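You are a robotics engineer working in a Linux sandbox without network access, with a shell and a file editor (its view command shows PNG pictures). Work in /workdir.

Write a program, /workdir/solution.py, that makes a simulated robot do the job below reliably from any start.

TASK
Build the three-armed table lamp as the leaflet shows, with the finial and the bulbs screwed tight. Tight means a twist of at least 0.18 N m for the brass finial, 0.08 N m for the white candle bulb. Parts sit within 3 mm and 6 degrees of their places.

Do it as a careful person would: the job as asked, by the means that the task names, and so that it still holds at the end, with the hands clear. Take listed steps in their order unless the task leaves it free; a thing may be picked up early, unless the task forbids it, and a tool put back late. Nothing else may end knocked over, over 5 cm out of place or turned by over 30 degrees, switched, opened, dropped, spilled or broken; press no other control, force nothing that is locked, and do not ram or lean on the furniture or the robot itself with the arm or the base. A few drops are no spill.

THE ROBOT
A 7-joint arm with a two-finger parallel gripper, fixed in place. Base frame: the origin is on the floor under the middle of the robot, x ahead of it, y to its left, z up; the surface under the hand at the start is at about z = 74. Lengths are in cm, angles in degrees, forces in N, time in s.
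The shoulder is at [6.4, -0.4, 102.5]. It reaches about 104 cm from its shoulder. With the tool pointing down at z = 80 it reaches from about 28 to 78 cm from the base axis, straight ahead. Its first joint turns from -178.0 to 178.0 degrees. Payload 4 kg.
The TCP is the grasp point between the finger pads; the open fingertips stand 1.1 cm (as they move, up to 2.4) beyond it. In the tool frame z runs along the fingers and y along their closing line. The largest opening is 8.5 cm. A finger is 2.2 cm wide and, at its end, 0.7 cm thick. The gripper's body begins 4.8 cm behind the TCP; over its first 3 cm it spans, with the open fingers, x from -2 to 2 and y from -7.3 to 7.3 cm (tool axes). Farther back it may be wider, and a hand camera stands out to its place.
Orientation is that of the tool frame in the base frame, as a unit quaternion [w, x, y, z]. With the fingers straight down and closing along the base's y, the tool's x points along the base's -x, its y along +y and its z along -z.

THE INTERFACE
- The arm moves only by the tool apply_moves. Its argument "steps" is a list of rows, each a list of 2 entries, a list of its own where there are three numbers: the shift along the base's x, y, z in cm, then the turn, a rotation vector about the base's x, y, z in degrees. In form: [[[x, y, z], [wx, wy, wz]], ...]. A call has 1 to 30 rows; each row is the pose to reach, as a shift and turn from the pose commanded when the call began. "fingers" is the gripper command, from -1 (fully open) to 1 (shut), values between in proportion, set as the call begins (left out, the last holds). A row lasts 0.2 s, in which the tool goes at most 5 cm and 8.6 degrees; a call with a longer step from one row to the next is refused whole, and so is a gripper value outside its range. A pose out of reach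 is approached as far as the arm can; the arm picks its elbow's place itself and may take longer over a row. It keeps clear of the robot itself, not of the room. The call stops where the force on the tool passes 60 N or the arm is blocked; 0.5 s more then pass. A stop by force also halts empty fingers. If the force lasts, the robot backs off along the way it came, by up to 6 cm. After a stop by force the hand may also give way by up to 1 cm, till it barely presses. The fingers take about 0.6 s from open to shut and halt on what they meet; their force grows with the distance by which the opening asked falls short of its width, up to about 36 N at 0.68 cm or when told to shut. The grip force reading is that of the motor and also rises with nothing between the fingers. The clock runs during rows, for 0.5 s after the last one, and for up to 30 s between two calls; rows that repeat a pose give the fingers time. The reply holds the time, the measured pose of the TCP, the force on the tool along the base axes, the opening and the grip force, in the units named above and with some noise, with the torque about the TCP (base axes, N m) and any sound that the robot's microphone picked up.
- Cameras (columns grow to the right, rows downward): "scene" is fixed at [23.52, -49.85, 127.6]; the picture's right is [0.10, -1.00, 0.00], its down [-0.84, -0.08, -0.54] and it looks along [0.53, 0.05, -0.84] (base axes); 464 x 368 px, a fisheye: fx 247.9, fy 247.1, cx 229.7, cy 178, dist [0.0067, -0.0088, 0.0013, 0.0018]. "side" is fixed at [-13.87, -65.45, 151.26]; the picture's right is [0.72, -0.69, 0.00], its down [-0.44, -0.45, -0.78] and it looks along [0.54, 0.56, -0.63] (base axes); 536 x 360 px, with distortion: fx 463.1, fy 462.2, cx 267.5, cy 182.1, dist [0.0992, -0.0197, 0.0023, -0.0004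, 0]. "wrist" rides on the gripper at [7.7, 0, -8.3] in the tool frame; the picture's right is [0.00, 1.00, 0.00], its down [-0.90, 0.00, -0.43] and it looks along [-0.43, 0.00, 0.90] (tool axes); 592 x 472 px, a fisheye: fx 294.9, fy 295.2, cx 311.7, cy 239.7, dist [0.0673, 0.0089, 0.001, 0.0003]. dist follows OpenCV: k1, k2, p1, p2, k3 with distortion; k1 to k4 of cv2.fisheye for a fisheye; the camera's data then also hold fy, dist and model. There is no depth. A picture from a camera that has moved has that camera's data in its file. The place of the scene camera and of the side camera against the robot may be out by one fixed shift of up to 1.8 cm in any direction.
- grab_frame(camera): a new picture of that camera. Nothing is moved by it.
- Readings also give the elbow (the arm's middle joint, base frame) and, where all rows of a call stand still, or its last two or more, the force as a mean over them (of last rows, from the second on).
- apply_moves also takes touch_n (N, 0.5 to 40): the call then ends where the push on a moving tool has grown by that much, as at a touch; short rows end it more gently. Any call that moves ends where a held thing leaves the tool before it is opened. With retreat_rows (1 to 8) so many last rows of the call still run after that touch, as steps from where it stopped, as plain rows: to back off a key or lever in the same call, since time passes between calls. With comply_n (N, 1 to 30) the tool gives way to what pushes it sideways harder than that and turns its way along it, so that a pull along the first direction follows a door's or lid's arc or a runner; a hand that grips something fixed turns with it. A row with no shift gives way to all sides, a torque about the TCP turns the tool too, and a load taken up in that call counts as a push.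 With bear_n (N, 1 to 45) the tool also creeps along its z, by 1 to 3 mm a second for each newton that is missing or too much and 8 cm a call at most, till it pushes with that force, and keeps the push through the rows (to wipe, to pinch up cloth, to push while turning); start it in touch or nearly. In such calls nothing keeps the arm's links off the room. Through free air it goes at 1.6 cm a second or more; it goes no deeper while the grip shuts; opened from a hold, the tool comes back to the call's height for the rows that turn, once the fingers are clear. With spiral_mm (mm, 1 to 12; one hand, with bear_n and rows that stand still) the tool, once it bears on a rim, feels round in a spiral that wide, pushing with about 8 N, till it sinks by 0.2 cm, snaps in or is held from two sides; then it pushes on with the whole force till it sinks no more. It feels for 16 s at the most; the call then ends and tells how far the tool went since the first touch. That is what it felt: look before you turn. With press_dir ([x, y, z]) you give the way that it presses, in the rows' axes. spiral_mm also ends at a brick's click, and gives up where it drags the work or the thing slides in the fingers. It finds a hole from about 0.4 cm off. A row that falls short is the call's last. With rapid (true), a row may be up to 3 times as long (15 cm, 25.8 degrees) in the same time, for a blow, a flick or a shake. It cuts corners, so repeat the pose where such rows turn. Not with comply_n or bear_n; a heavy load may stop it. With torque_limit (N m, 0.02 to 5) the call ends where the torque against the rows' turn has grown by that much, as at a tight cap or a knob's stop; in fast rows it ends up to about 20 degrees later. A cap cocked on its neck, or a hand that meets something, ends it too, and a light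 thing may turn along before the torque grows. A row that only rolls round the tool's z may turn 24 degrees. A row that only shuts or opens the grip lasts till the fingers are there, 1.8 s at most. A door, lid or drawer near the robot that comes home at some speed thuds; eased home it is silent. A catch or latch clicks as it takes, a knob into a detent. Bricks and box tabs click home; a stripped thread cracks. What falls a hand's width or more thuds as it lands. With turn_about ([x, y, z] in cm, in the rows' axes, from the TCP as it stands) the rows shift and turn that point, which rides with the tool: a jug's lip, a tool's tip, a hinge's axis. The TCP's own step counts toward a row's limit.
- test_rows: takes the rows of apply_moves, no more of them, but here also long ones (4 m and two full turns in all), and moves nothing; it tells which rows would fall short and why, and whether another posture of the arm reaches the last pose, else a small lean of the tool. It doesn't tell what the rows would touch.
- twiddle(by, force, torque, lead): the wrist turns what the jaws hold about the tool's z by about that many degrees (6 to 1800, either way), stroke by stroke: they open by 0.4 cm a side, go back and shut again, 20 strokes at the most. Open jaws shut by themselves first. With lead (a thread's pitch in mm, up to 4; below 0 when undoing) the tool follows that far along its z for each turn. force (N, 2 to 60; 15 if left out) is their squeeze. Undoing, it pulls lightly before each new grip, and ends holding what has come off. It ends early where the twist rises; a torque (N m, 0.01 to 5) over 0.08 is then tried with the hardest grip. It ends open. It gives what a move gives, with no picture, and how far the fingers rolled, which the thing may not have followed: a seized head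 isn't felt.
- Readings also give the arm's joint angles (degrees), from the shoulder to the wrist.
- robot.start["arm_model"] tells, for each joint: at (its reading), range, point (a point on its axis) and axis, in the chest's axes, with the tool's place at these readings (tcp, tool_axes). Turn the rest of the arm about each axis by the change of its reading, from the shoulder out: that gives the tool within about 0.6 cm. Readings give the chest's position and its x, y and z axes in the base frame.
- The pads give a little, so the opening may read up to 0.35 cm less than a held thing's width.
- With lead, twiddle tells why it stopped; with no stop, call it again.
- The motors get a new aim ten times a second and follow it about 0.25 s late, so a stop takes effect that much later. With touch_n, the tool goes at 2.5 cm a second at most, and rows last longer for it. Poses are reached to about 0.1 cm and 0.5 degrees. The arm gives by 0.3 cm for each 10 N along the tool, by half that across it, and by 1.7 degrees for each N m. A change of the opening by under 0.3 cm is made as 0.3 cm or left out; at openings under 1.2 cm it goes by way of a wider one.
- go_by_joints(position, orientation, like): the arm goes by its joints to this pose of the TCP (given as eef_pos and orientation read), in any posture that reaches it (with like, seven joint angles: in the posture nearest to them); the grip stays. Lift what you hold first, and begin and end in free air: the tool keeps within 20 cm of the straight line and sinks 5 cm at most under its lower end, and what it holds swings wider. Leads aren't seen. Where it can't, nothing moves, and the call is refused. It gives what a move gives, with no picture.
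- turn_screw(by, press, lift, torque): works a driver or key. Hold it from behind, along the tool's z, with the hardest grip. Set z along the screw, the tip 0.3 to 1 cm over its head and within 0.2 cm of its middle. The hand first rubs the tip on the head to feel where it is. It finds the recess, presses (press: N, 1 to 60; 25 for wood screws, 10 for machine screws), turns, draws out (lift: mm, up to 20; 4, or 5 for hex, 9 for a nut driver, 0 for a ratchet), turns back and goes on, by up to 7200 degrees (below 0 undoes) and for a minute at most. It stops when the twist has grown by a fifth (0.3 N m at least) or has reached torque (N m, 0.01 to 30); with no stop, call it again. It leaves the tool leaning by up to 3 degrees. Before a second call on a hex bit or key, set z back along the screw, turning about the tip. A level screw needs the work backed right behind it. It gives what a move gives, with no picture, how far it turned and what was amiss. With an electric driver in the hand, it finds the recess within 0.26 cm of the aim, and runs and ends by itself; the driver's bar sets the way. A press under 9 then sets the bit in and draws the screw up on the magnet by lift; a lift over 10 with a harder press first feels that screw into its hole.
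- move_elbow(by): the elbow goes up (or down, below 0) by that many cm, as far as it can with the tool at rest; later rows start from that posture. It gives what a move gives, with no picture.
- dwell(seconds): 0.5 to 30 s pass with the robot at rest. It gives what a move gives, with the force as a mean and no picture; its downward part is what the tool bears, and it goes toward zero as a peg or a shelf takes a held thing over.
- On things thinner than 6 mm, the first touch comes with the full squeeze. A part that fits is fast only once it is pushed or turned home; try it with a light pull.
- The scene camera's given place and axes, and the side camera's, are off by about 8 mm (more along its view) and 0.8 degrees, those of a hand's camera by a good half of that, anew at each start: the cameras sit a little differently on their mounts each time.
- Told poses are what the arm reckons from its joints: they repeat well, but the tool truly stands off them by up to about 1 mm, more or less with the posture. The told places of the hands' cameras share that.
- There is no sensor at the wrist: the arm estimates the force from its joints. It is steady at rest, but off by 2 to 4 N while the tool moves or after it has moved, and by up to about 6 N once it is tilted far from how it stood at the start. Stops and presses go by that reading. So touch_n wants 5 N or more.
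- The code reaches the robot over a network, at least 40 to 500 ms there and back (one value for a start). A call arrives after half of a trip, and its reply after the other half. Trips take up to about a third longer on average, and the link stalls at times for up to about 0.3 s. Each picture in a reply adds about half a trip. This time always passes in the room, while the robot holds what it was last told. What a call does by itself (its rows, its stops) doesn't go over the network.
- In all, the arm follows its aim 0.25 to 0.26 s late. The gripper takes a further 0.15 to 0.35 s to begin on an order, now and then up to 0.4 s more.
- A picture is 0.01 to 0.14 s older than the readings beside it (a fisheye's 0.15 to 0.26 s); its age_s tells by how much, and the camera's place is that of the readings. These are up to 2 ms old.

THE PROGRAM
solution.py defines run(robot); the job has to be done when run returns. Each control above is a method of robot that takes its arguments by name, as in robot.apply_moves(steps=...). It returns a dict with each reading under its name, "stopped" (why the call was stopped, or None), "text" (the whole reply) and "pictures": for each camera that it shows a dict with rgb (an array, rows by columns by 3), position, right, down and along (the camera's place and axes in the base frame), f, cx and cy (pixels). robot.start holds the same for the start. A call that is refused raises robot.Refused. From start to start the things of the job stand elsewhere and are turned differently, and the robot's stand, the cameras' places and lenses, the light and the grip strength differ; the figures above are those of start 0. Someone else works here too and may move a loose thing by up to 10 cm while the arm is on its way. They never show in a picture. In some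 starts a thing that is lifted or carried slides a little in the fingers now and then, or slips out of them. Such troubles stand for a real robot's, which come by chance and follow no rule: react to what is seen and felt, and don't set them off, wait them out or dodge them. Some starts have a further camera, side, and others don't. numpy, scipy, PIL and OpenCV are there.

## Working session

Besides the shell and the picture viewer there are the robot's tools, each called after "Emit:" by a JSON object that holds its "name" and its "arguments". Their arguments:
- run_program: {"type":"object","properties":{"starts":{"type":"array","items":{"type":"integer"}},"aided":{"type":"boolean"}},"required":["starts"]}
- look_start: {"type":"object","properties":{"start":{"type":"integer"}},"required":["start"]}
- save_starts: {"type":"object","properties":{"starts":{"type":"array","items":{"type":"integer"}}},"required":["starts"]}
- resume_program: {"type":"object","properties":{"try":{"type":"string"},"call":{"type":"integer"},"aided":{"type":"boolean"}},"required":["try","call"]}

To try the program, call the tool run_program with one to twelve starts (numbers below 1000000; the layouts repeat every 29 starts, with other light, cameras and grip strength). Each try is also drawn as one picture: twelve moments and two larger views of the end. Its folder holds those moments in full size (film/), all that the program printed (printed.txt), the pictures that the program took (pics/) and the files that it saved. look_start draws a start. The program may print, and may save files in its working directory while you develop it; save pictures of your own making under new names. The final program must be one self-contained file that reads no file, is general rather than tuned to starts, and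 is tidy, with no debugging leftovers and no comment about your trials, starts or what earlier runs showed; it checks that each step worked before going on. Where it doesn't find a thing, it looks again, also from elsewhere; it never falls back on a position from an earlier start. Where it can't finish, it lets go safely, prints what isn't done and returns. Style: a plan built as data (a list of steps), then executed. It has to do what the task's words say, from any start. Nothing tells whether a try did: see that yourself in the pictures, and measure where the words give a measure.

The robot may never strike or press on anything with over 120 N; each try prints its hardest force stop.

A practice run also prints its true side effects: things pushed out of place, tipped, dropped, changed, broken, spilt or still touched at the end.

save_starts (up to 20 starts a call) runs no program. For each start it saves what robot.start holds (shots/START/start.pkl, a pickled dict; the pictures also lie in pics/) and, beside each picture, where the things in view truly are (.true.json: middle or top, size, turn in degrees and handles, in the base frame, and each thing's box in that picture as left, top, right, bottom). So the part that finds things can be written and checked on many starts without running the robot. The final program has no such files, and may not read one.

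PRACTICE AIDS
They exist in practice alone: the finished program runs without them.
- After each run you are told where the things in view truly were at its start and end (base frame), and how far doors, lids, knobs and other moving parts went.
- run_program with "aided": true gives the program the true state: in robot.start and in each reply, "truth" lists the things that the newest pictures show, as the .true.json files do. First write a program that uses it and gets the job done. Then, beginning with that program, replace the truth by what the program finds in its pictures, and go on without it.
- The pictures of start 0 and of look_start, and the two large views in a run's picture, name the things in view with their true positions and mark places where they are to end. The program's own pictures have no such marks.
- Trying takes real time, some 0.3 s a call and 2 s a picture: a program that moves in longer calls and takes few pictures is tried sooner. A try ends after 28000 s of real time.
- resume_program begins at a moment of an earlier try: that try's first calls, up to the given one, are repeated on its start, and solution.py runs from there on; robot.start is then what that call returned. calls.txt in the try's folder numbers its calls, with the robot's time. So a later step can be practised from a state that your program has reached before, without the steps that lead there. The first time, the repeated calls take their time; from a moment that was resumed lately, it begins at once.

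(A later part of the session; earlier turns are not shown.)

```bash
cd /workdir && cat src/50_planner.py src/40_arm.py
```

```text
# ---------------------------------------------------------------- planning moves

# The pads meet a part `height` above its foot, where it is `width` wide, `bite` behind the fingertips.
Grip = collections.namedtuple('Grip', 'height bite width')
GRIPS = {'baluster': [Grip(2.75, 1.3, 3.7)], 'collar': [Grip(.6, 1, 3.2)], 'finial': [Grip(2.6, 1.3, 2.8)],
         'cup': [Grip(1, 1, 5.8)], 'sleeve': [Grip(2.8, 1.1, 2.7)], 'bulb': [Grip(4.7, 1.4, 3.4), Grip(.7, .7, 1.2)],
         'shade': [Grip(9.7, 1.7, 5.8), Grip(4.5, 1.3, 5.8)]}
PLAY = 1.1
HOVER = 12
TWIST_RISE = 6.5
CRUISE = TABLE + 11.5

# Where a part is to rest, at which tilt, and from how far above it has to come down.
Target = collections.namedtuple('Target', 'spot tilt rise')
# A pose of the tool that is reached straight from above, with the joint angles up there.
Descent = collections.namedtuple('Descent', 'cost tool width rise joints')


def hand_points(width):
    return np.vstack([finger_shape(round(min(width, 8.5), 1)).skin, WRIST_SHAPE.skin])


def lean_cost(degrees):
    return abs(degrees) / 40 + (degrees / 60) ** 4


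def grasps(body, skews):
    """Rows of (cost, tool pose, width) for taking a resting part, the plainest first."""
    axis = body.pose.axis
    if abs(axis[2]) > .7:
        lines = [(0, turn(axis, spin) @ unit(np.cross(axis, EX))) for spin in range(0, 360, 15)]
    else:
        level = unit(np.cross(EZ, axis))
        lines = [(abs(roll) / 8 + abs(skew) / 4, turn(EZ, skew) @ turn(axis, roll) @ level * side)
                 for side, roll, skew in itertools.product((1, -1), range(-36, 37, 12), skews)]
    rows = []
    for grip, (cost, y), lean in itertools.product(GRIPS[body.kind], lines, range(-70, 71, 10)):
        z = turn(y, lean) @ unit(y * y[2] - EZ)
        tool = Pose(body.pose.out(EZ * grip.height) - z * (fingertip(grip.width) - grip.bite),
                    np.stack([np.cross(y, z), y, z], 1))
        lowest = min(tool.out(finger_shape(round(grip.width + play, 1)).skin)[:, 2].min() for play in (0, PLAY))
        lift = max(0, TABLE + .25 - lowest)
        if lift < (1.2 if abs(axis[2]) > .7 else .6 * grip.bite) and lift * abs(y[2]) < .1:
            rows.append((cost + lean_cost(lean), tool.shifted(EZ * lift), grip.width))
    return sorted(rows, key=lambda row: row[0])


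def upright(grasp):
    """A rotation of the tool that stands the held part upright."""
    return Rotation.align_vectors([EZ, EY], [grasp.axis, EY], [1e6, 1])[0].as_matrix()


class Planner:
    """Finds poses and routes for the hand that keep clear of the known things."""
    ROBOT = Body('robot', Pose(), Shape(tube(0, 19, 0, 112), step=20))

    def __init__(self, kinematics, things):
        self.kinematics, self.things = kinematics, things
        self.failed = []

    def gap(self, points, limit, skip=None):
        low, high = points.min(0) - limit, points.max(0) + limit
        for body in (*self.things, self.ROBOT):
            if body is not skip and np.linalg.norm(np.clip(body.middle, low, high) - body.middle) < body.shape.radius:
                limit = body.gap(points, limit)
        return limit

    def forearm_is_clear(self, joints):
        _, wrist, elbow = self.kinematics.forward(joints)
        return min(wrist[2], elbow[2]) > TABLE + 7.5 and self.gap(np.linspace(wrist, elbow, 9)[:7], 7) >= 7

    def descent(self, tool, width, rise, part=None):
        """Checks the way straight down to a pose, with the fingers open around a part of this width."""
        hand = tool.out(hand_points(width + PLAY))
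        if hand[:, 2].min() < TABLE + .1 or tool.out(WRIST_SHAPE.skin)[:, 2].min() < TABLE + 1:
            return None
        postures = self.kinematics.postures(tool.shifted(EZ * rise), tool)
        way = next((way for way in postures if self.forearm_is_clear(way[1])), None)
        if way is None or part and part.gap(hand, .3) < .3:
            return None
        gap = self.gap(hand, 2, part)
        if gap < .3 or any(self.gap(hand[::2] + EZ * up, .3, part) < .3 for up in np.arange(rise, 0, -2)):
            return None
        tried = sum(np.linalg.norm(tool.p - old.p) < 3 and np.trace(tool.R.T @ old.R) > 2.8 for old in self.failed)
        return Descent(max(map(self.kinematics.strain, way)) + .7 * (2 - gap) ** 2 + 3 * tried,
                       tool, width, rise, way[0])

    def placing(self, kind, grasp, width, target, joints=None):
        """The best descent that sets a part down on the target; `grasp` is its pose in the tool frame."""
        stood, found = upright(grasp), []
        for tilt, heading in itertools.product({target.tilt, -target.tilt}, range(0, 360, 15)):
            goal = resting_pose(kind, target.spot, tilt, heading)
            R = goal.R @ stood
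            descent = self.descent(Pose(goal.p - R @ grasp.p, R), width, target.rise)
            if descent:
                awkward = 2 * goal.axis @ unit((goal.p - self.kinematics.shoulder) * (1, 1, 0))
                detour = 0 if joints is None else np.linalg.norm(descent.joints - joints) / 200
                lean = lean_cost(angle_between(descent.tool.axis, -EZ))
                found.append(descent._replace(cost=descent.cost + awkward + detour + lean))
        return min(found, key=lambda descent: descent.cost, default=None)

    def picking(self, part, target, skews=(0,)):
        """The best descent for taking the part so that it can be set down on the target."""
        best, placings = None, {}
        for cost, tool, width in grasps(part, skews):
            if best and cost > best.cost:
                break
            grasp = tool.inverse() @ part.pose
            key = (*np.round(grasp.axis, 1), round(grasp.p @ grasp.axis / 3))
            if placings.get(key, True) is None:
                continue
            descent = self.descent(tool, width, HOVER, part)
            if descent and (not best or cost + descent.cost < best.cost):
                if key not in placings:
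                    placings[key] = self.placing(part.kind, grasp, width, target._replace(rise=target.rise + 1.5))
                if placings[key]:
                    descent = descent._replace(cost=cost + descent.cost + max(0, placings[key].cost))
                    best = min(best or descent, descent, key=lambda d: d.cost)
        return best

    def twisting(self, part, point, width):
        """The best descent of the upright hand to this point, over a part that is to be screwed in."""
        found = filter(None, (self.descent(Pose(point, hand_down(heading)), width, TWIST_RISE, part)
                              for heading in range(0, 360, 15)))
        return min(found, key=lambda descent: descent.cost - descent.joints[6] / 100, default=None)

    def pull_needed(self, lamp):
        """The shift of the lamp toward the robot that lets the upright hand get over each bulb."""
        inward = unit((self.kinematics.shoulder - lamp.pose.p) * (1, 1, 0))
        over_bulbs = lamp.pose.out(SOCKETS) + EZ * (15.3 + TWIST_RISE)
        for distance in np.arange(0, 20, .25):
            if all(self.kinematics.postures(Pose(point + inward * distance, hand_down(0))) for point in over_bulbs):
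                break
        return inward * (distance + .7) * (distance > 0)

    def free_spots(self, part, area):
        """A few roomy spots in easy reach; `area` is the hull of places known to be on the table."""
        spots = table_grid(*WORK_AREA, 2).reshape(-1, 3)
        spots = spots[(spots[:, :2] @ area.equations[:, :2].T + area.equations[:, 2]).max(1) < -4]
        taken = np.vstack([body.skin[:, :2] for body in self.things if body is not part])
        room = KDTree(taken).query(spots[:, :2])[0] - part.shape.radius
        merit = np.minimum(room, 8) - .2 * abs(np.linalg.norm((spots - self.kinematics.shoulder)[:, :2], axis=1) - 52)
        chosen = []
        for i in np.argsort(-merit):
            if len(chosen) < 3 and room[i] > .5 and all(np.linalg.norm(spots[i] - spot) > 10 for spot in chosen):
                chosen.append(spots[i])
        return chosen

    def route(self, start, goal, load):
        """Postures that lead from start to goal over the things; `load` are the points that ride on the tool."""
        def poses(a, b):
            return [(q, self.kinematics.forward(q)[0].out(load)) for q in np.linspace(a, b, 2 + int(abs(b - a).max() / 3))]

        def clear(a, b, margin, floor):
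            return all(points[:, 2].min() >= floor and self.gap(points, margin) >= margin and self.forearm_is_clear(q)
                       for q, points in poses(a, b))

        def lifted(q, height):
            """The posture with the shoulder turned up until the load is this high."""
            q = q.copy()
            while self.kinematics.forward(q)[0].out(load)[:, 2].min() < height and q[1] > -60:
                q[1] -= .5
            return q

        legs = 1 + int((abs(goal - start) / (45, 40, 45, 40, 50, 40, 170)).max())
        for height in (CRUISE + extra for extra in (1, 4, 7, 10, 14, 18, 24, 32)):
            path = [lifted(q, height) for q in np.linspace(start, goal, legs + 1)]
            if (all(clear(a, b, 2.5, CRUISE - 1) for a, b in zip(path, path[1:]))
                    and clear(start, path[0], 0, TABLE) and clear(path[-1], goal, .2, TABLE)):
                path = [start, *path, goal]
                return [b for a, b in zip(path, path[1:]) if abs(b - a).max() > .1] or [goal]
        raise Setback('there is no free route')


# ---------------------------------------------------------------- the arm

class Setback(Exception):
    """A step went wrong in a way that a new look and a new try may mend."""


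def about_y(degrees):
    c, s = np.cos(np.radians(degrees)), np.sin(np.radians(degrees))
    return np.array([[c, 0, s], [0, 1, 0], [-s, 0, c]])


def about_z(degrees):
    c, s = np.cos(np.radians(degrees)), np.sin(np.radians(degrees))
    return np.array([[c, -s, 0], [s, c, 0], [0, 0, 1]])


def euler_zyz(R, sign):
    """Angles a, b, c with R = about_z(a) about_y(b) about_z(c), where b has the given sign."""
    return np.degrees([np.arctan2(sign * R[1, 2], sign * R[0, 2]), sign * np.arccos(np.clip(R[2, 2], -1, 1)),
                       np.arctan2(sign * R[2, 1], -sign * R[2, 0])])


def hand_down(heading):
    """Fingers straight down, with the camera's side of the hand toward `heading`."""
    return about_z(heading) @ np.diag([1., -1., -1.])


class Kinematics:
    """The arm as a ball shoulder, an elbow and a ball wrist."""
    LOW = np.array([-150, -110, -120, 17, -150, -112, -165])
    HIGH = np.array([150, 110, 120, 142, 150, 112, 165])

    def __init__(self, start):
        model = start['arm_model']
        point = np.array(model['point'])
        shoulder = np.array([*point[0, :2], point[1, 2]])
        self.shoulder = shoulder + start['chest position']
        self.upper, self.fore, self.hand = np.linalg.norm(
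            np.diff([shoulder, point[3], point[5], model['tcp']], axis=0), axis=1)

    def forward(self, q):
        """The tool's pose, the wrist and the elbow."""
        R = about_z(q[0]) @ about_y(q[1]) @ about_z(-q[2])
        elbow = self.shoulder + R[:, 2] * self.upper
        R = R @ about_y(q[3])
        wrist = elbow + R[:, 2] * self.fore
        R = R @ about_z(-q[4]) @ about_y(q[5]) @ about_z(180 - q[6])
        return Pose(wrist + R[:, 2] * self.hand, R), wrist, elbow

    def inverse(self, tool, swivel=0, bend=1):
        """Joint angles with the elbow swung aside by `swivel` and the wrist bent one way, or None."""
        reach = tool.p - tool.axis * self.hand - self.shoulder
        cosine = (reach @ reach - self.upper ** 2 - self.fore ** 2) / (2 * self.upper * self.fore)
        if abs(cosine) >= 1:
            return None
        elbow = np.arccos(cosine)
        lean = np.arctan2(np.hypot(*reach[:2]), reach[2]) - np.arctan2(
            self.fore * np.sin(elbow), self.upper + self.fore * cosine)
        R = about_z(bearing(reach)) @ about_y(np.degrees(lean))
        if swivel:
            R = turn(reach, swivel) @ R
        upper = min((euler_zyz(R, sign) for sign in (1, -1)), key=lambda angles: abs(angles[2]))
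        wrist = euler_zyz((R @ about_y(np.degrees(elbow))).T @ tool.R @ about_z(180), bend)
        q = np.array([*upper * (1, 1, -1), np.degrees(elbow), *wrist * (-1, 1, -1)])
        return q if ((q > self.LOW) & (q < self.HIGH)).all() else None

    def strain(self, q):
        """How awkward a posture is: near joint limits, with the elbow aside or the wrist straight."""
        room = np.minimum(q - self.LOW, self.HIGH - q)
        return ((np.maximum(0, 1 - room / 20) ** 2).sum() + (q[2] / 50) ** 2 + .3 * (q[4] / 90) ** 2
                + .3 * (q[6] / 90) ** 2 + 3 * max(0, 1 - abs(q[5]) / 22) ** 2 + .3 * (q[5] < 0))

    def postures(self, *tools):
        """Ways to pass through these nearby poses in one posture: rows of joint angles, the easiest first."""
        ways = []
        for swivel, bend in itertools.product((0, 25, -25), (1, -1)):
            way = list(itertools.takewhile(lambda q: q is not None, (self.inverse(t, swivel, bend) for t in tools)))
            if len(way) == len(tools) and np.ptp(way, axis=0).max() < 50:
                ways.append(np.array(way))
        return sorted(ways, key=lambda way: max(map(self.strain, way)))


class Arm:
    """The robot's controls, with the latest readings."""

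    def __init__(self, robot):
        self.robot, self.reading, self.kinematics = robot, robot.start, Kinematics(robot.start)

    @property
    def tool(self):
        return Pose(self.reading['eef_pos'], Rotation.from_quat(np.roll(self.reading['orientation'], -1)).as_matrix())

    @property
    def joints(self):
        return np.array(self.reading['joint angles'], float)

    @property
    def width(self):
        return float(self.reading['width'])

    def call(self, control, **arguments):
        """Works one control and returns why it stopped, if it did."""
        try:
            self.reading = getattr(self.robot, control)(**arguments)
        except self.robot.Refused as refusal:
            raise Setback(f'{control} was refused: {refusal}') from None
        return self.reading['stopped']

    def swing(self, joints, halvings=4):
        """Goes by the joints through free air, in shorter legs where a long one is refused."""
        target = self.kinematics.forward(joints)[0]
        quaternion = np.roll(Rotation.from_matrix(target.R).as_quat(), 1)
        try:
            stop = self.call('go_by_joints', position=target.p.tolist(), orientation=quaternion.tolist(),
                             like=joints.tolist())
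        except Setback:
            if not halvings:
                raise
            self.swing((self.joints + joints) / 2, halvings - 1)
            return self.swing(joints, halvings - 1)
        if stop or np.linalg.norm(self.tool.p - target.p) > 1:
            raise Setback(f'a move ended early: {stop}')

    def move(self, shift, spin=np.zeros(3), step=2.5, **options):
        """Goes straight by a shift (cm) and a turn (degrees). Tells whether it got there without a stop."""
        goal = self.tool.p + shift
        count = int(np.clip(np.ceil(max(np.linalg.norm(shift) / step, np.linalg.norm(spin) / 5)), 1, 30))
        rows = [[(shift * share).tolist(), (spin * share).tolist()] for share in np.arange(1, count + 1) / count]
        return not self.call('apply_moves', steps=rows, **options) and np.linalg.norm(self.tool.p - goal) < .6

    def go(self, shift, spin=np.zeros(3), **options):
        """A straight move that has to get there."""
        if not self.move(shift, spin, **options):
            raise Setback(f'a straight move ended early: {self.reading["stopped"]}')

    def set_fingers(self, width):
        self.move(np.zeros(3), fingers=float(np.clip(1 - width / 4.25, -1, 1)))
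```

```bash
cd /workdir && cat src/10_geometry.py src/20_shapes.py
```

```text
import collections
import copy
import functools
import itertools

import cv2
import numpy as np
from scipy.spatial import ConvexHull, KDTree
from scipy.spatial.transform import Rotation

EX, EY, EZ = np.eye(3)


# ---------------------------------------------------------------- geometry

def unit(v):
    v = np.asarray(v, float)
    return v / np.maximum(np.linalg.norm(v, axis=-1, keepdims=True), 1e-12)


def turn(axis, degrees):
    return Rotation.from_rotvec(unit(axis) * np.radians(degrees)).as_matrix()


def rotvec(matrix):
    return np.degrees(Rotation.from_matrix(matrix).as_rotvec())


def angle_between(a, b):
    return float(np.degrees(np.arccos(np.clip(unit(a) @ unit(b), -1, 1))))


def bearing(v):
    return float(np.degrees(np.arctan2(v[1], v[0])))


def wrap(degrees):
    return (degrees + 180) % 360 - 180


def within(points, low, high):
    return points[((points > low) & (points < high)).all(1)]


class Pose:
    """A place and a rotation; `a @ b` chains two of them."""

    def __init__(self, p=(0, 0, 0), R=np.eye(3)):
        self.p, self.R = np.array(p, float), np.array(R, float)

    def __matmul__(self, other):
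        return Pose(self.p + self.R @ other.p, self.R @ other.R)

    @property
    def axis(self):
        return self.R[:, 2]

    def inverse(self):
        return Pose(-self.p @ self.R, self.R.T)

    def out(self, points):
        return np.asarray(points, float) @ self.R.T + self.p

    def into(self, points):
        return (np.asarray(points, float) - self.p) @ self.R

    def shifted(self, by):
        return Pose(self.p + by, self.R)

    def nudged(self, twist, about=None):
        """Shifted by twist[:3] and turned by twist[3:] (radians) about a point, or else its own origin."""
        about, R = self.p if about is None else about, Rotation.from_rotvec(twist[3:]).as_matrix()
        return Pose(about + twist[:3] + R @ (self.p - about), R @ self.R)


class Lathe:
    """A solid of revolution about z. The outline is a closed, counter-clockwise list of (r, z)."""

    def __init__(self, outline, paint=None, at=(0, 0, 0)):
        self.a = np.array(outline, float)
        self.b = np.roll(self.a, -1, 0)
        self.normal = unit((self.b - self.a) @ [[0, -1], [1, 0]])
        self.paint, self.at = paint, np.array(at, float)

    def _spin(self, rz, angles):
        r, z = np.broadcast_to(rz, (len(angles), 2)).T
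        return np.stack([r * np.cos(angles), r * np.sin(angles), z], 1)

    def edges(self, eye, step):
        """Points on the outline and the sharp rims as seen from `eye`, with tangents and normals."""
        eye = eye - self.at
        rho, phi = max(np.hypot(eye[0], eye[1]), 1e-6), np.arctan2(eye[1], eye[0])
        rows = [np.zeros((0, 9))]
        for a, b, n, m in zip(self.a, self.b, self.normal, np.roll(self.normal, 1, 0)):
            grazing = n[0] * a[0] - n[1] * (eye[2] - a[1])
            if max(a[0], b[0]) > 0 and abs(grazing) < n[0] * rho:
                count = int(np.ceil(np.linalg.norm(b - a) / step))
                rz = np.tile(a + np.outer((np.arange(count) + .5) / count, b - a), (2, 1))
                angles = phi + np.repeat([-1, 1], count) * np.arccos(grazing / (n[0] * rho))
                rows.append(np.hstack([self._spin(v, angles) for v in (rz, unit(b - a), n)]))
            if a[0] > 0 and m[0] * n[1] - m[1] * n[0] > 0:
                angles = np.linspace(0, 2 * np.pi, max(6, int(2 * np.pi * a[0] / step)), endpoint=False)
                facing = [f[0] * (rho * np.cos(angles) - a[0]) + f[1] * (eye[2] - a[1]) > 0 for f in (m, n)]
                angles = phi + angles[facing[0] | facing[1] if m @ n < .5 else facing[0] ^ facing[1]]
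                rows.append(np.hstack([self._spin(a, angles), self._spin((1, 0), angles + np.pi / 2),
                                       self._spin(unit(m + n), angles)]))
        rows = np.vstack(rows)
        return rows[:, :3] + self.at, rows[:, 3:6], rows[:, 6:]

    def skin(self, step):
        points = []
        for a, b in zip(self.a, self.b):
            for rz in np.linspace(a, b, int(np.ceil(np.linalg.norm(b - a) / step)), endpoint=False):
                if max(a[0], b[0]) > 0:
                    count = int(np.ceil(2 * np.pi * rz[0] / step + 1e-6))
                    points.append(self._spin(rz, np.arange(count) * 2 * np.pi / count))
        return np.vstack(points) + self.at

    def hides(self, eye, points):
        """Whether the straight line from `eye` to each point passes through the surface."""
        o, d = eye - self.at, (points - eye)[:, None, :]
        (r0, z0), (r1, z1) = self.a.T, self.b.T
        flat = abs(z1 - z0) < 1e-6
        slope = (r1 - r0) / np.where(flat, 1, z1 - z0)
        u, v = r0 + slope * (o[2] - z0), slope * d[..., 2]
        qa = d[..., 0] ** 2 + d[..., 1] ** 2 - v * v
        qb = d[..., 0] * o[0] + d[..., 1] * o[1] - u * v
        with np.errstate(invalid='ignore', divide='ignore'):
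            t = (z0 - o[2]) / d[..., 2]
            r = np.hypot(o[0] + t * d[..., 0], o[1] + t * d[..., 1])
            hit = flat & (t > 0) & (t < 1) & ((r - r0) * (r - r1) < 0)
            root = np.sqrt(qb * qb - qa * (o[0] ** 2 + o[1] ** 2 - u * u))
            for t in ((-qb - root) / qa, (-qb + root) / qa):
                z = o[2] + t * d[..., 2]
                hit |= ~flat & (t > 0) & (t < 1) & ((z - z0) * (z - z1) < 0)
        return hit.any(1)

    def distance(self, points):
        """Distance to the surface, negative inside."""
        q = points - self.at
        rz = np.stack([np.hypot(q[:, 0], q[:, 1]), q[:, 2]], 1)[:, None, :] - self.a
        side = self.b - self.a
        along = np.clip((rz * side).sum(2) / (side * side).sum(1), 0, 1)
        gap = np.linalg.norm(rz - along[..., None] * side, axis=2)[:, self.a[:, 0] + self.b[:, 0] > 0].min(1)
        level = (rz[..., 1] > 0) != (rz[..., 1] > side[:, 1])
        outward = (side[:, 0] * rz[..., 1] - side[:, 1] * rz[..., 0]) * side[:, 1] > 0
        return np.where((level & outward).sum(1) % 2, -gap, gap)


class Box:
    """A block with the same methods as Lathe."""

    def __init__(self, centre, size, paint=None, R=np.eye(3)):
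        self.pose, self.half, self.paint = Pose(centre, R), np.array(size) / 2, paint

    def edges(self, eye, step):
        eye, rows = self.pose.into(eye), [np.zeros((0, 9))]
        for i, s, t in itertools.product(range(3), (-1, 1), (-1, 1)):
            along, m, n = np.roll(np.eye(3), -i, 0) * [[1], [s], [t]]
            corner = (m + n) * self.half
            if max(m @ (eye - corner), n @ (eye - corner)) > 0:
                count = int(np.ceil(2 * self.half[i] / step))
                line = corner + np.outer((2 * np.arange(count) + 1) / count - 1, along * self.half)
                rows.append(np.hstack([line, np.tile([*along, *unit(m + n)], (count, 1))]))
        rows = np.vstack(rows)
        return self.pose.out(rows[:, :3]), rows[:, 3:6] @ self.pose.R.T, rows[:, 6:] @ self.pose.R.T

    def skin(self, step):
        ticks = [np.linspace(-1, 1, int(np.ceil(2 * h / step)) + 1) for h in self.half]
        grid = np.array(list(itertools.product(*ticks)))
        return self.pose.out(grid[abs(grid).max(1) == 1] * self.half)

    def hides(self, eye, points):
        o = self.pose.into(eye)
        d = self.pose.into(points) - o + 1e-12
        t0, t1 = (-self.half - o) / d, (self.half - o) / d
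        return np.maximum(np.minimum(t0, t1).max(1), 0) < np.minimum(np.maximum(t0, t1).min(1), 1)

    def distance(self, points):
        q = abs(self.pose.into(points)) - self.half


class Shape:
    """A rigid set of solids. Only the painted ones are looked for in pictures."""

    def __init__(self, *solids, step=.6):
        self.solids = solids
        self.skins = [solid.skin(step) for solid in solids]
        self.bounds = [(skin.min(0) - .1, skin.max(0) + .1) for skin in self.skins]
        self.skin = np.vstack(self.skins)
        self.low, self.high = self.skin.min(0), self.skin.max(0)
        self.middle = (self.low + self.high) / 2
        self.radius = np.linalg.norm(self.skin - self.middle, axis=1).max()


class Body:
    """A shape at a pose in the base frame."""

    def __init__(self, kind, pose, shape=None):
        self.kind, self.pose, self.shape = kind, pose, shape or SHAPES[kind]

    @property
    def middle(self):
        return self.pose.out(self.shape.middle)

    @property
    def skin(self):
        return self.pose.out(self.shape.skin)

    def edges(self, eye, step):
        found = [s.edges(self.pose.into(eye), step) for s in self.shape.solids if s.paint]
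        points, tangents, normals = (np.vstack(column) for column in zip(*found))
        return self.pose.out(points), tangents @ self.pose.R.T, normals @ self.pose.R.T

    def hides(self, eye, points):
        hidden = np.zeros(len(points), bool)
        near = np.linalg.norm(np.cross(unit(points - eye), self.middle - eye), axis=1) < self.shape.radius
        if near.any():
            eye, points = self.pose.into(eye), self.pose.into(points[near])
            hidden[near] = np.any([s.hides(eye, points) for s in self.shape.solids], 0)
        return hidden

    def gap(self, points, limit):
        """The least distance from the points to the body, or `limit` if that is less."""
        points = within(self.pose.into(points), self.shape.low - limit, self.shape.high + limit)
        for solid, (low, high) in zip(self.shape.solids, self.shape.bounds):
            margin = max(limit, 0)
            limit = solid.distance(within(points, low - margin, high + margin)).min(initial=limit)
        return limit


# ---------------------------------------------------------------- the things (cm, each from its foot)

TABLE = 74.0
SOCKETS = [turn(EZ, a) @ EX * 7.8 for a in (0, 120, 240)]
RACK_HOLES = [EY * 7.23 * k for k in (-1, 0, 1)]
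LEAFLET_LEAN = turn(EY, 30)
WORK_AREA = np.array([[20., -76.], [104., 80.]])


def table_grid(low, high, step):
    """The middles of square cells that cover a rectangle of the table's plane, indexed [x, y]."""
    x, y = np.meshgrid(*[np.arange(a + step / 2, b, step) for a, b in zip(low, high)], indexing='ij')
    return np.stack([x, y, np.full_like(x, TABLE)], 2)


def bar(a, b, width, thickness, across=EX):
    """A box from point a to point b that is `width` wide in the direction `across`."""
    a, b = np.array(a, float), np.array(b, float)
    frame = np.stack([across, np.cross(unit(b - a), across), unit(b - a)], 1)
    return Box((a + b) / 2, (width, thickness, np.linalg.norm(b - a) + .8 * thickness), R=frame)


def tube(inner, outer, bottom, top, paint=None, at=(0, 0, 0)):
    return Lathe([(inner, bottom), (outer, bottom), (outer, top), (inner, top)], paint, at)


def lamp_shape():
    solids = [Lathe([(0, .75), (6.58, .75), (6.58, .98), (1.2, 2), (0, 2)], 'white'),
              Lathe([(0, 2), (1.2, 2), (2.05, 3.9), (1.6, 5.55), (0, 5.55)]),
              Lathe([(0, 5.55), (.35, 5.55), (.35, 14.05), (.12, 14.38), (0, 14.38)], 'brass')]
    for at in SOCKETS:
        solids += [tube(0, .93, 6.5, 10.7, 'black', at),
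                   Lathe([(0, 5.3), (.5, 5.3), (1.4, 6), (1.05, 6.48), (0, 6.48)], None, at),
                   bar(at * .25 + EZ * 4.5, at * .95 + EZ * 4.5, .8, 1.3, np.cross(EZ, unit(at)))]
    return Shape(*solids)


SHAPES = {
    'base': lamp_shape(),
    'baluster': Shape(Lathe([(.43, 0), (1.28, 0), (1.07, .93), (1.93, 2.5), (1.91, 3.02), (.99, 5.42),
                             (1.2, 6.4), (.43, 6.4)], 'blue')),
    'collar': Shape(tube(.43, 1.55, 0, 1.18, 'brass'), step=.4),
    'finial': Shape(Lathe([(0, 1.3), (.48, 1.3), (.48, 0), (1.15, 0), (1.15, 1.4), (1.32, 2.2), (1.3, 2.97),
                           (.78, 3.7), (.1, 4.28), (0, 4.28)], 'brass'), step=.4),
    'cup': Shape(Lathe([(1.02, 0), (1.5, 0), (2.81, .5), (2.88, 1.46), (2.54, 1.46), (2.48, .65), (1.02, .57)],
                       'brass')),
    'sleeve': Shape(tube(1.01, 1.34, 0, 3.88, 'white'), step=.4),
    'bulb': Shape(Lathe([(0, 0), (.31, 0), (.58, .36), (.58, 1.92), (1.61, 4.08), (1.7, 5.1), (1.35, 6.66),
                         (.7, 8.06), (.15, 8.72), (0, 8.72)], 'white')),
    'shade': Shape(Lathe([(2.15, 0), (2.41, 0), (2.42, 1.2), (2.93, 4.5), (2.63, 8.15), (2.9, 9.8), (2.61, 9.8),
                          (2.36, 8.15), (2.66, 4.5), (2.15, 1.2)], 'pink'), step=.8),
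    'rack': Shape(Box(EZ * 1.03, (5, 21.05, 2.06), 'wood'),
                  *[tube(0, .71, 2.06, 2.07, 'black', at) for at in RACK_HOLES], step=1),
    'leaflet': Shape(Box(LEAFLET_LEAN @ (.1, 0, 15), (.2, 42, 30), 'white', LEAFLET_LEAN),
                     Box((9.5, 0, .2), (18, 42, .4)), step=2),
}

COUNTS = {'leaflet': 1, 'base': 1, 'rack': 1, 'baluster': 1, 'collar': 1, 'finial': 1,
          'cup': 3, 'sleeve': 3, 'bulb': 3, 'shade': 3}
FURNISHINGS = ('leaflet', 'base', 'rack')
# The angles from upright at which a thing can rest on the table.
RESTING_TILTS = {'baluster': (0, 92, 180), 'finial': (0, 84), 'cup': (0, 180), 'sleeve': (0, 90), 'bulb': (97,),
                 'shade': (0, 90, 180), 'collar': (0, 90), 'leaflet': (0,), 'base': (0,), 'rack': (0,)}

# How much lower than its round outline a thing lies.
FLATS = {'bulb': .1}


def resting_pose(kind, spot, tilt=0, heading=0):
    """The pose in which a thing rests on `spot` with its top tilted toward `heading`."""
    shape, R = SHAPES[kind], turn(EZ, heading) @ turn(EY, tilt)
    sunk = (shape.skin @ R[2]).min() + FLATS.get(kind, 0) if tilt else 0
    return Pose(spot - R[:, 2] * (1, 1, 0) * shape.middle[2] - EZ * sunk, R)


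def fingertip(width):
    """How far the fingertips stand beyond the TCP at this opening."""
    return np.sqrt(5.75 ** 2 - (width / 2 - .57) ** 2) - 3.3


@functools.lru_cache(maxsize=None)
def finger_shape(width):
    gap, tip = width / 2, fingertip(width)
    swing = np.arctan2(tip + 3.3, gap - .57) - np.radians(57.3)
    solids = []
    for side in (-1, 1):
        inner, outer = (0, side * (gap + .75), tip - 4.45), (0, side * (gap + 2.55), tip - 5.1)
        crank = (0, side * (3.06 + 3.18 * np.cos(swing)), 3.18 * np.sin(swing) - 8.35)
        solids += [Box((0, side * (gap + .37), tip - 1.875), (2.2, .74, 3.75)),
                   bar((0, side * (gap + .55), tip - 1.4), (0, side * (gap + 1.1), tip - 3.8), 1.6, .9),
                   bar(inner, outer, 2.8, 1.3), bar(outer, crank, 2.8, 1.2),
                   bar((0, side * 1.32, -7.75), inner, 3.9, 1.2)]
    return Shape(*solids, Box((0, 0, -8.3), (6.4, 5, 4.1)))


WRIST_SHAPE = Shape(Lathe([(0, -37), (6, -37), (6, -26), (4.4, -22), (4.4, -9.6), (2.6, -7.2), (0, -7.2)]),
                    Box((6.2, 0, -14.3), (6, 10, 5.6)), Box((-4.9, 0, -11), (3, 5.4, 5.8)),
                    Box((8.3, 0, -9.6), (3.3, 3.3, 3.3), R=turn(EY, -25.5)), step=1.1)
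```

```bash
cd /workdir && cat src/30_camera.py src/35_find.py src/90_dev.py
```

```text
# ---------------------------------------------------------------- the wrist camera

def told_pose(picture):
    u, _, vt = np.linalg.svd(np.array([picture['right'], picture['down'], picture['along']]).T)
    return Pose(picture['position'], u @ vt)


def fill_hull(image, pixels, value):
    if len(pixels):
        cv2.fillConvexPoly(image, cv2.convexHull(np.rint(pixels).astype(np.int32)), value)


class Camera:
    """The lens, and the camera's pose in the tool frame: as told, and as calibrated (`mount`)."""

    def __init__(self, picture, tool):
        self.told = self.mount = tool.inverse() @ told_pose(picture)
        self.focal = np.array([picture['f'], picture.get('fy', picture['f'])])
        self.centre = np.array([picture['cx'], picture['cy']])
        self.dist = np.r_[picture.get('dist', []), np.zeros(5)]
        self.fisheye = picture.get('model') == 'fisheye'
        self.size = np.shape(picture['rgb'])[:2]

    def project(self, points):
        """Pixels of points in the camera's frame. What lies behind it lands far outside the picture."""
        xy, k = points[..., :2], self.dist
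        off_axis = np.minimum(np.arctan2(np.linalg.norm(xy, axis=-1), points[..., 2]), 1.45)[..., None]
        if self.fisheye:
            xy = unit(xy) * off_axis * np.polyval([*k[3::-1], 1], off_axis ** 2)
        else:
            r = np.tan(np.minimum(off_axis, 1))
            xy, skew = unit(xy) * r, k[[3, 2]]
            xy = xy * (np.polyval([k[4], k[1], k[0], 1], r * r) + 2 * (xy @ skew)[..., None]) + skew * r * r
        return xy * self.focal + self.centre

    def window(self, width):
        """The pixels that neither the hand nor the rim of the lens covers."""
        covered = np.ones(self.size, np.uint8)
        rim = self.project(np.array([1.8, 0, 1]))[0] - self.centre[0]
        cv2.circle(covered, tuple(int(c) for c in self.centre), int(rim), 0, -1)
        for solid in finger_shape(round(width, 1)).solids:
            fill_hull(covered, self.project(self.mount.into(solid.skin(1.5))), 1)
        return 1 - cv2.dilate(covered, np.ones((7, 7), np.uint8)).astype(np.float32)


def ramp(values, zero, one):
    return np.clip((values - zero) / (one - zero), 0, 1)


def sample(image, pixels, interpolation=cv2.INTER_LINEAR):
    """The image's values at a 2-d array of pixels; zero outside it."""
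    return cv2.remap(image, pixels.astype(np.float32), None, interpolation)


Trace = collections.namedtuple('Trace', 'points pull offset strength')


class View:
    """One picture of the wrist camera."""

    def __init__(self, camera, picture, width):
        self.camera, self.width = camera, width
        self.tool = told_pose(picture) @ camera.told.inverse()
        self.window = camera.window(width)
        smooth = cv2.GaussianBlur(np.asarray(picture['rgb'], np.float32), (0, 0), .7)
        self.colour = smooth / self._table_colour(smooth)
        self.slopes = [cv2.Scharr(self.colour, -1, *order) / 32 for order in ((1, 0), (0, 1))]

    def _table_colour(self, rgb):
        """The colour of the grey table, which evens out exposure and colour cast."""
        spots = table_grid(*WORK_AREA, 2).reshape(-1, 3)
        colours = sample(rgb * self.window[..., None], self.project(spots)[None])[0]
        low, high = colours.min(1), colours.max(1)
        grey = colours[(low > .72 * high) & (low > 55) & (high < 205)]
        return np.percentile(grey, 45, axis=0).astype(np.float32) if len(grey) > 30 else np.float32(125)

    def paints(self):
        """For each paint, how surely each pixel shows it."""
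        tone = np.log(self.colour + .05)
        red, yellow, light = tone[..., 0] - tone[..., 1], tone[..., 1] - tone[..., 2], self.colour[..., 1]
        paints = {'brass': ramp(yellow, .45, .8), 'pink': ramp(red - yellow, .06, .14),
                  'blue': ramp(-red - yellow, .1, .25), 'black': ramp(light, .6, .4),
                  'wood': ramp(yellow, .1, .2) * ramp(yellow, .7, .5)}
        paints['white'] = ramp(light + 2.5 * yellow, 1.1, 1.45) * ramp(yellow, .3, .2) * (1 - paints['pink'])
        paints['grey'] = ramp(sum(paints.values()) - paints['black'], 1, 0)
        return paints

    @property
    def pose(self):
        return self.tool @ self.camera.mount

    def project(self, points):
        return self.camera.project(self.pose.into(points))

    def window_past(self, bodies):
        """The pixels that neither the hand nor any of the bodies covers."""
        window = self.window.copy()
        for body in bodies:
            for skin in body.shape.skins:
                points = self.pose.into(body.pose.out(skin))
                fill_hull(window, self.camera.project(points[points[:, 2] > 0]), 0)
        return window

    def sees(self, points, bodies):
        """Which of the points are in the picture and behind none of the bodies."""
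        seen = sample(self.window, self.project(points)[None])[0] > .99
        eye = self.pose.p
        for body in bodies:
            seen[seen] = ~body.hides(eye, points[seen])
        return seen

    def shift_seen(self, body, pose):
        """How far, in cm, the body's edges would seem to move if it went to this pose."""
        points, tangents, _ = body.edges(self.pose.p, .2)
        across = unit(np.cross(tangents, points - self.pose.p))
        return np.percentile(abs(((pose.out(body.pose.into(points)) - points) * across).sum(1)), 90)

    def trace(self, body, others, reach):
        """Looks for the body's edges within `reach` pixels of where they should be.

        For each edge point: how a shift in space moves it across its edge (pull, in pixels per cm),
        how far across the picture's edge lies (offset, in pixels), and how clear that is (0 to 1).
        """
        eye = self.pose.p
        points, tangents, normals = body.edges(eye, .012 * np.linalg.norm(body.middle - eye))
        seen = self.sees(points + .03 * normals + .1 * unit(eye - points), {body, *others})
        if seen.sum() < 12:
            return None
        points, tangents = points[seen], tangents[seen]
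        pixels = self.project(points)
        jacobian = np.stack([self.project(points + .01 * d) - pixels for d in np.eye(3)], 2) / .01
        along = unit(np.einsum('nij,nj->ni', jacobian, tangents))
        across = along[:, ::-1] * (1, -1)
        offsets = np.arange(-3 * reach - 6, 3 * reach + 7) / 2
        spots = pixels[:, None] + offsets[:, None] * across[:, None]
        slopes = np.stack([sample(slope, spots, cv2.INTER_CUBIC) for slope in self.slopes], 3)
        steep, askew = (np.linalg.norm(np.einsum('nocd,nd->noc', slopes, d), axis=2) for d in (across, along))
        clear = np.maximum(steep - askew, 0)
        clear /= steep + .05

        rows = np.arange(len(points))
        shifts = np.array([s for s in itertools.product(range(-reach, reach + 1), repeat=2) if np.hypot(*s) <= reach])
        moved = shifts @ across.T
        merit = clear * steep ** .35
        expected = moved[merit[rows, np.rint(2 * (moved - offsets[0])).astype(int)].sum(1).argmax()]

        peak = (steep[:, 1:-1] > steep[:, 2:]) & (steep[:, 1:-1] >= steep[:, :-2])
        near = np.maximum(1 - ((offsets[1:-1] - expected[:, None]) / (2.6 + reach / 2)) ** 2, 0)
        merit = peak * near * merit[:, 1:-1]
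        best = merit.argmax(1) + 1
        before, at, after = (steep[rows, best + k] for k in (-1, 0, 1))
        offset = offsets[best] + np.clip(.25 * (after - before) / (2 * at - before - after + 1e-9), -.25, .25)
        return Trace(points, np.einsum('nij,ni->nj', jacobian, across), offset, clear[rows, best] * (merit.max(1) > 0))


def lever(trace, origin):
    """How a small shift and turn about `origin` moves each traced edge, in pixels."""
    return np.hstack([trace.pull, np.cross(trace.points - origin, trace.pull)])


def fit(bodies, views, others, spread, reaches=(4, 1, 0, 0), axes=np.eye(3), calibrate=False):
    """Moves the bodies so that their edges meet those in the views.

    `spread` tells how far each may be off: three shifts (cm) and three turns (radians) along `axes`.
    With `calibrate`, the camera's mount is corrected too, and the arm's small error in each view.
    """
    spreads, axes = [spread] * len(bodies), np.kron(np.eye(2), axes)
    if calibrate:
        views = [copy.copy(view) for view in views]
        spreads += [(.05,) * 3 + (.0008,) * 3] * len(views) + [(.8,) * 3 + (.01,) * 3]
    stiffness = 1 / np.concatenate(spreads) ** 2
    total = np.zeros(len(stiffness))
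    for reach in reaches:
        blocks, offset, strength = [], [], []
        for (i, body), (j, view) in itertools.product(enumerate(bodies), enumerate(views)):
            trace = view.trace(body, others, reach)
            if trace is None:
                continue
            block = np.zeros((len(trace.points), len(spreads), 6))
            block[:, i] = lever(trace, body.middle) @ axes
            if calibrate:
                block[:, len(bodies) + j] = -lever(trace, view.tool.p)
                block[:, -1] = -lever(trace, view.pose.p) @ np.kron(np.eye(2), view.tool.R)
            blocks.append(block.reshape(len(block), -1))
            offset.append(trace.offset)
            strength.append(trace.strength)
        if not blocks:
            return
        jacobian, offset, strength = np.vstack(blocks), np.concatenate(offset), np.concatenate(strength)
        step = np.zeros(len(total))
        for tolerance in np.geomspace(1 + reach, .6, 5):
            weight = 4 * strength ** 2 / (1 + ((offset - jacobian @ step) / tolerance) ** 2) ** 2
            step = np.linalg.solve(jacobian.T @ (jacobian * weight[:, None]) + np.diag(stiffness),
                                   jacobian.T @ (offset * weight) - stiffness * total)
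        total += step
        twists = step.reshape(-1, 6)
        for body, twist in zip(bodies, twists):
            body.pose = body.pose.nudged(axes @ twist, body.middle)
        if calibrate:
            for view, twist in zip(views, twists[len(bodies):]):
                view.tool = view.tool.nudged(twist)
            views[0].camera.mount = views[0].camera.mount.nudged(twists[-1])


# ---------------------------------------------------------------- finding things

CELL = .5
PRESENT = .47
ON_TABLE = (1, 1, .003, .0002, .0002, .3)
LOOSE = (1, 1, .5, .2, .2, .3)


@functools.lru_cache(maxsize=None)
def probes(kind, tilt):
    """Lists of (point, paint) for a thing that rests at the origin: on it, beside it, and not beside it."""
    body = Body(kind, resting_pose(kind, TABLE * EZ, tilt))
    eye, radius, on = body.middle + (1, 2, 500), body.shape.radius, []
    for solid in (s for s in body.shape.solids if s.paint):
        points = body.pose.out(solid.skin(radius / 12))
        on += [(point, solid.paint) for point in points[~body.hides(eye, points + .02 * EZ)]]
    points, _, normals = body.edges(eye, radius / 8)
    points += unit(normals * (1, 1, 0)) * (.8 + radius / 20)
    hull = ConvexHull(np.array([point[:2] for point, _ in on])).equations
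    beside = [point for point in points if (hull @ (*point[:2], 1)).max() > .4]
    groups = on, [(point, 'grey') for point in beside], [(point, on[0][1]) for point in beside]
    groups = [[(point - TABLE * EZ, paint) for point, paint in group if point[2] < TABLE + 11] for group in groups]
    return [group[::len(group) // 40 + 1] for group in groups]


class Search:
    """What the colours in some views say about the table, apart from the known bodies."""
    BORDER = 60

    def __init__(self, views, known):
        self.views = [(view, view.window_past(known)) for view in views]
        self.grid, self.layers = table_grid(*WORK_AREA, CELL), {}
        self.free = np.uint8(np.linalg.norm(self.grid[..., :2], axis=2) < WORK_AREA[1, 0])
        for body in known:
            fill_hull(self.free, (body.skin - self.grid[0, 0])[body.skin[:, 2] < TABLE + .9, 1::-1] / CELL, 0)

    def _layer(self, level):
        """The paints in the cells at one height, as a mean over the views in which the near ones count most."""
        if level not in self.layers:
            points, sums, total = self.grid + EZ * level * CELL, collections.defaultdict(float), 1e-9
            for view, window in self.views:
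                pixels = view.project(points)
                weight = sample(window, pixels) / ((points - view.pose.p) ** 2).sum(2) ** 2
                total = total + weight
                for paint, image in view.paints.items():
                    sums[paint] += sample(image, pixels) * weight
            self.layers[level] = {paint: np.pad(np.float32(value / total), self.BORDER, 'edge')
                                  for paint, value in sums.items()}
        return self.layers[level]

    def _share(self, group, heading):
        """For each cell, the share of the probes that meet their paint."""
        total, R = np.zeros(self.grid.shape[:2], np.float32), turn(EZ, heading)
        for point, paint in group:
            i, j, level = np.rint(R @ point / CELL).astype(int) + (self.BORDER, self.BORDER, 0)
            total += self._layer(level)[paint][i:i + total.shape[0], j:j + total.shape[1]]
        return total / len(group)

    def guesses(self, kind, count):
        """Bodies of this kind at the `count` likeliest spots for each way of resting."""
        radius = SHAPES[kind].radius
        for tilt in RESTING_TILTS[kind]:
            headings = np.arange(0, 360, min(70 / radius, 12)) if tilt % 180 or kind in FURNISHINGS else np.zeros(1)
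            twins = range(0, 120, 12) if kind == 'base' else range(0, 360, (45 if radius < 4 else 180) if tilt % 180 else 360)
            on, grey, spilt = np.array([[self._share(group, h) for h in headings] for group in probes(kind, tilt)])
            votes = on * (1 + grey - spilt) / 2 * ramp(spilt, 1, .7)
            best = votes.max(0) * self.free
            for _ in range(count):
                i, j = np.unravel_index(best.argmax(), best.shape)
                if best[i, j] < .12:
                    break
                best[np.linalg.norm(self.grid - self.grid[i, j], axis=2) < max(2.5, .6 * radius)] = 0
                for heading in headings[votes[:, i, j].argmax()] + twins:
                    yield Body(kind, resting_pose(kind, self.grid[i, j], tilt, heading))


def agreement(body, views, others):
    """The share of the body's edge points that the views bear out, and the number of those in sight."""
    traces = [trace for trace in (view.trace(body, others, 0) for view in views) if trace is not None]
    if not traces:
        return 0, 0
    met = np.concatenate([ramp(t.strength, .15, .5) * ramp(abs(t.offset), 1.6, .6) for t in traces])
    return met.mean(), len(met)


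def evidence(body, views, others):
    share, count = agreement(body, views, others)
    return (share - PRESENT) * count


def settle(body, views, others, reach):
    """Fits a resting body, tilted or raised only where that is clearly better. Tells whether it is there."""
    fit([body], views, others, ON_TABLE, (reach, 1, 0))
    if body.kind not in FURNISHINGS:
        askew = copy.copy(body)
        fit([askew], views, others, LOOSE, (4, 2, 1, 0))
        if agreement(askew, views, others)[0] > agreement(body, views, others)[0] + .12:
            body.pose = askew.pose
    return agreement(body, views, others)[0] > PRESENT


def overlap(a, b):
    return b.gap(a.skin, 0) < -.12 or np.linalg.norm(a.middle - b.middle) < 1


def find(wanted, views, known):
    """Finds up to wanted[kind] things of each kind, besides the known ones."""
    found, wanted = [], wanted.copy()
    for kinds, spare in ((FURNISHINGS, 1), (COUNTS, 3), (COUNTS, 10)):
        others = [*known, *found]
        search = Search(views, others)
        guesses = [body for kind in kinds if wanted[kind] for body in search.guesses(kind, wanted[kind] + spare)]
        for body in guesses:
            fit([body], views, others, ON_TABLE, (6, 4, 2, 0))
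        for body in sorted(guesses, key=lambda guess: -evidence(guess, views, others)):
            if (wanted[body.kind] and not any(overlap(body, other) for other in others)
                    and settle(body, views, others, 2)):
                wanted[body.kind] -= 1
                found.append(body)
                others.append(body)
    return found


def find_lamp(shape, views):
    """Finds the lamp, built as far as `shape`, and the camera's true mount together. Returns the lamp, or None."""
    camera = views[0].camera
    outcomes = [(0, camera.mount, None)]
    for base in list(Search(views, []).guesses('base', 2)):
        lamp, camera.mount = Body('base', base.pose, shape), outcomes[0][1]
        fit([lamp], views, [], ON_TABLE, (14, 6, 2, 0), calibrate=True)
        for third in (0, 120, 240):
            turned = Body('base', lamp.pose @ Pose(R=turn(EZ, third)), shape)
            outcomes.append((evidence(turned, views, []), camera.mount, turned))
    _, camera.mount, lamp = max(outcomes, key=lambda outcome: outcome[0])
    for view in views:
        view.window = camera.window(view.width)
    return lamp



# ==== development hooks
import pickle, builtins, time, traceback, sys
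_f = open('out.txt', 'w'); _t0 = time.time(); _log = open('log.pkl', 'wb'); _n = [0, 0]
def _say(*a): builtins.print(*a, file=_f, flush=True)
def print(*a): _say('PRINT', *a); builtins.print(str(' '.join(map(str, a)))[:110])
np.set_printoptions(suppress=True, precision=2, linewidth=220)
def _wrap(cls, name, after=None, before=None):
    old = getattr(cls, name)
    def new(self, *a, **k):
        if before: before(self, *a, **k)
        r = old(self, *a, **k)
        if after: after(self, r, *a, **k)
        return r
    setattr(cls, name, new)
def _pose(p): return (p.p, p.R)
def _after_call(self, r, control, **k):
    _n[0] += 1; o = self.reading
    known = ('stopped', 'text', 'time_s', 'eef_pos', 'orientation', 'contact_force', 'ft_torque', 'width', 'grasp_force', 'joint angles', 'elbow', "joints allow a turn about the tool's z of", 'chest position', 'chest axes', 'truth', 'pictures', 'mean force', 'arm_model')
    extra = {a: v for a, v in o.items() if a not in known and not a.startswith('stopped')}
    if control != 'dwell' or r or 'sound' in str(extra):
        _say(f'   c{_n[0]}', control[:5], o['time_s'], o['eef_pos'], np.round(k['steps'][-1], 2).ravel().tolist() if 'steps' in k else '', 'F', o['contact_force'], 'w', o['width'], 'j', np.round(o['joint angles']).astype(int).tolist(), ('STOP ' + r[:170]) if r else '', extra or '')
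_wrap(Arm, 'call', _after_call)
_View = View.__init__
def _view(self, camera, picture, width): _View(self, camera, picture, width); self.picture = picture
View.__init__ = _view
def _after_look(self, v):
    _n[0] += 1; p = dict(v.picture); p['rgb'] = cv2.imencode('.png', p['rgb'])[1]; del v.picture
    who = [f.name for f in traceback.extract_stack() if f.name not in ('new', '_after_look', 'look_at_held', 'line_up')][-1]
    pickle.dump(dict(who=who, picture=p, width=v.width, told=_pose(self.camera.told), mount=_pose(self.camera.mount), things=[(b.kind, *_pose(b.pose)) for b in self.things], held=self.held and (self.held.kind, *_pose(self.held.pose)), mounted=[(b.kind, b.pose.p) for b in self.mounted], joints=self.arm.joints, truth=self.arm.reading.get('truth'), call=_n[0]), _log); _log.flush()
    if who != 'look_around': _say(f'   c{_n[0]} view {_n[1]} {who}')
    _n[1] += 1
_wrap(Builder, 'look', _after_look)
_refine = Builder.refine
def _ref(self, body, views, *a, **k):
    p = body.middle
    try: _refine(self, body, views, *a, **k)
    finally: _say('      refine', body.kind, body.middle - p, np.array(agreement(body, views[-1:], self.bodies)))
Builder.refine = _ref
def _held(self, view):
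    _say('      held', self.held.kind, self.grasp.p, np.degrees(self.grasp.axis), round(agreement(self.held, [view], self.things)[0], 2), '' if self.grip_is_sure else 'UNSURE')
_wrap(Builder, 'look_at_held', _held)
_wrap(Builder, 'pick', lambda s, r, p, d: _say('      grasp', s.grasp.p, np.degrees(s.grasp.axis)), lambda s, p, d: _say('  pick', p.kind, p.middle, p.pose.axis, 'cost %.1f lean %.0f' % (d.cost, angle_between(d.tool.axis, -EZ))))
_wrap(Builder, 'lower', lambda s, r, *a, **k: _say('      lower', s.held.kind, round(r, 2)))
_wrap(Builder, 'carry_out', None, lambda s, st: _say('STEP', st.name, 'c%d' % _n[0], s.arm.reading['time_s'], int(time.time() - _t0), int(time.process_time())))
for _name in ('set_down', 'deliver', 'screw_tight', 'look_around'): _wrap(Builder, _name, None, lambda s, *a, _name=_name: _say('  ' + _name, 'view', _n[1]))
_find = find
def find(*a, **k):
    r = _find(*a, **k); _say('  found', [(b.kind, b.middle.round(1).tolist(), round(angle_between(b.pose.axis, EZ))) for b in r]); return r
_run = run
def run(robot):
    try: _run(robot)
    except Exception: _say(traceback.format_exc()); raise
    _say('END', int(time.time() - _t0), int(time.process_time()))
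```

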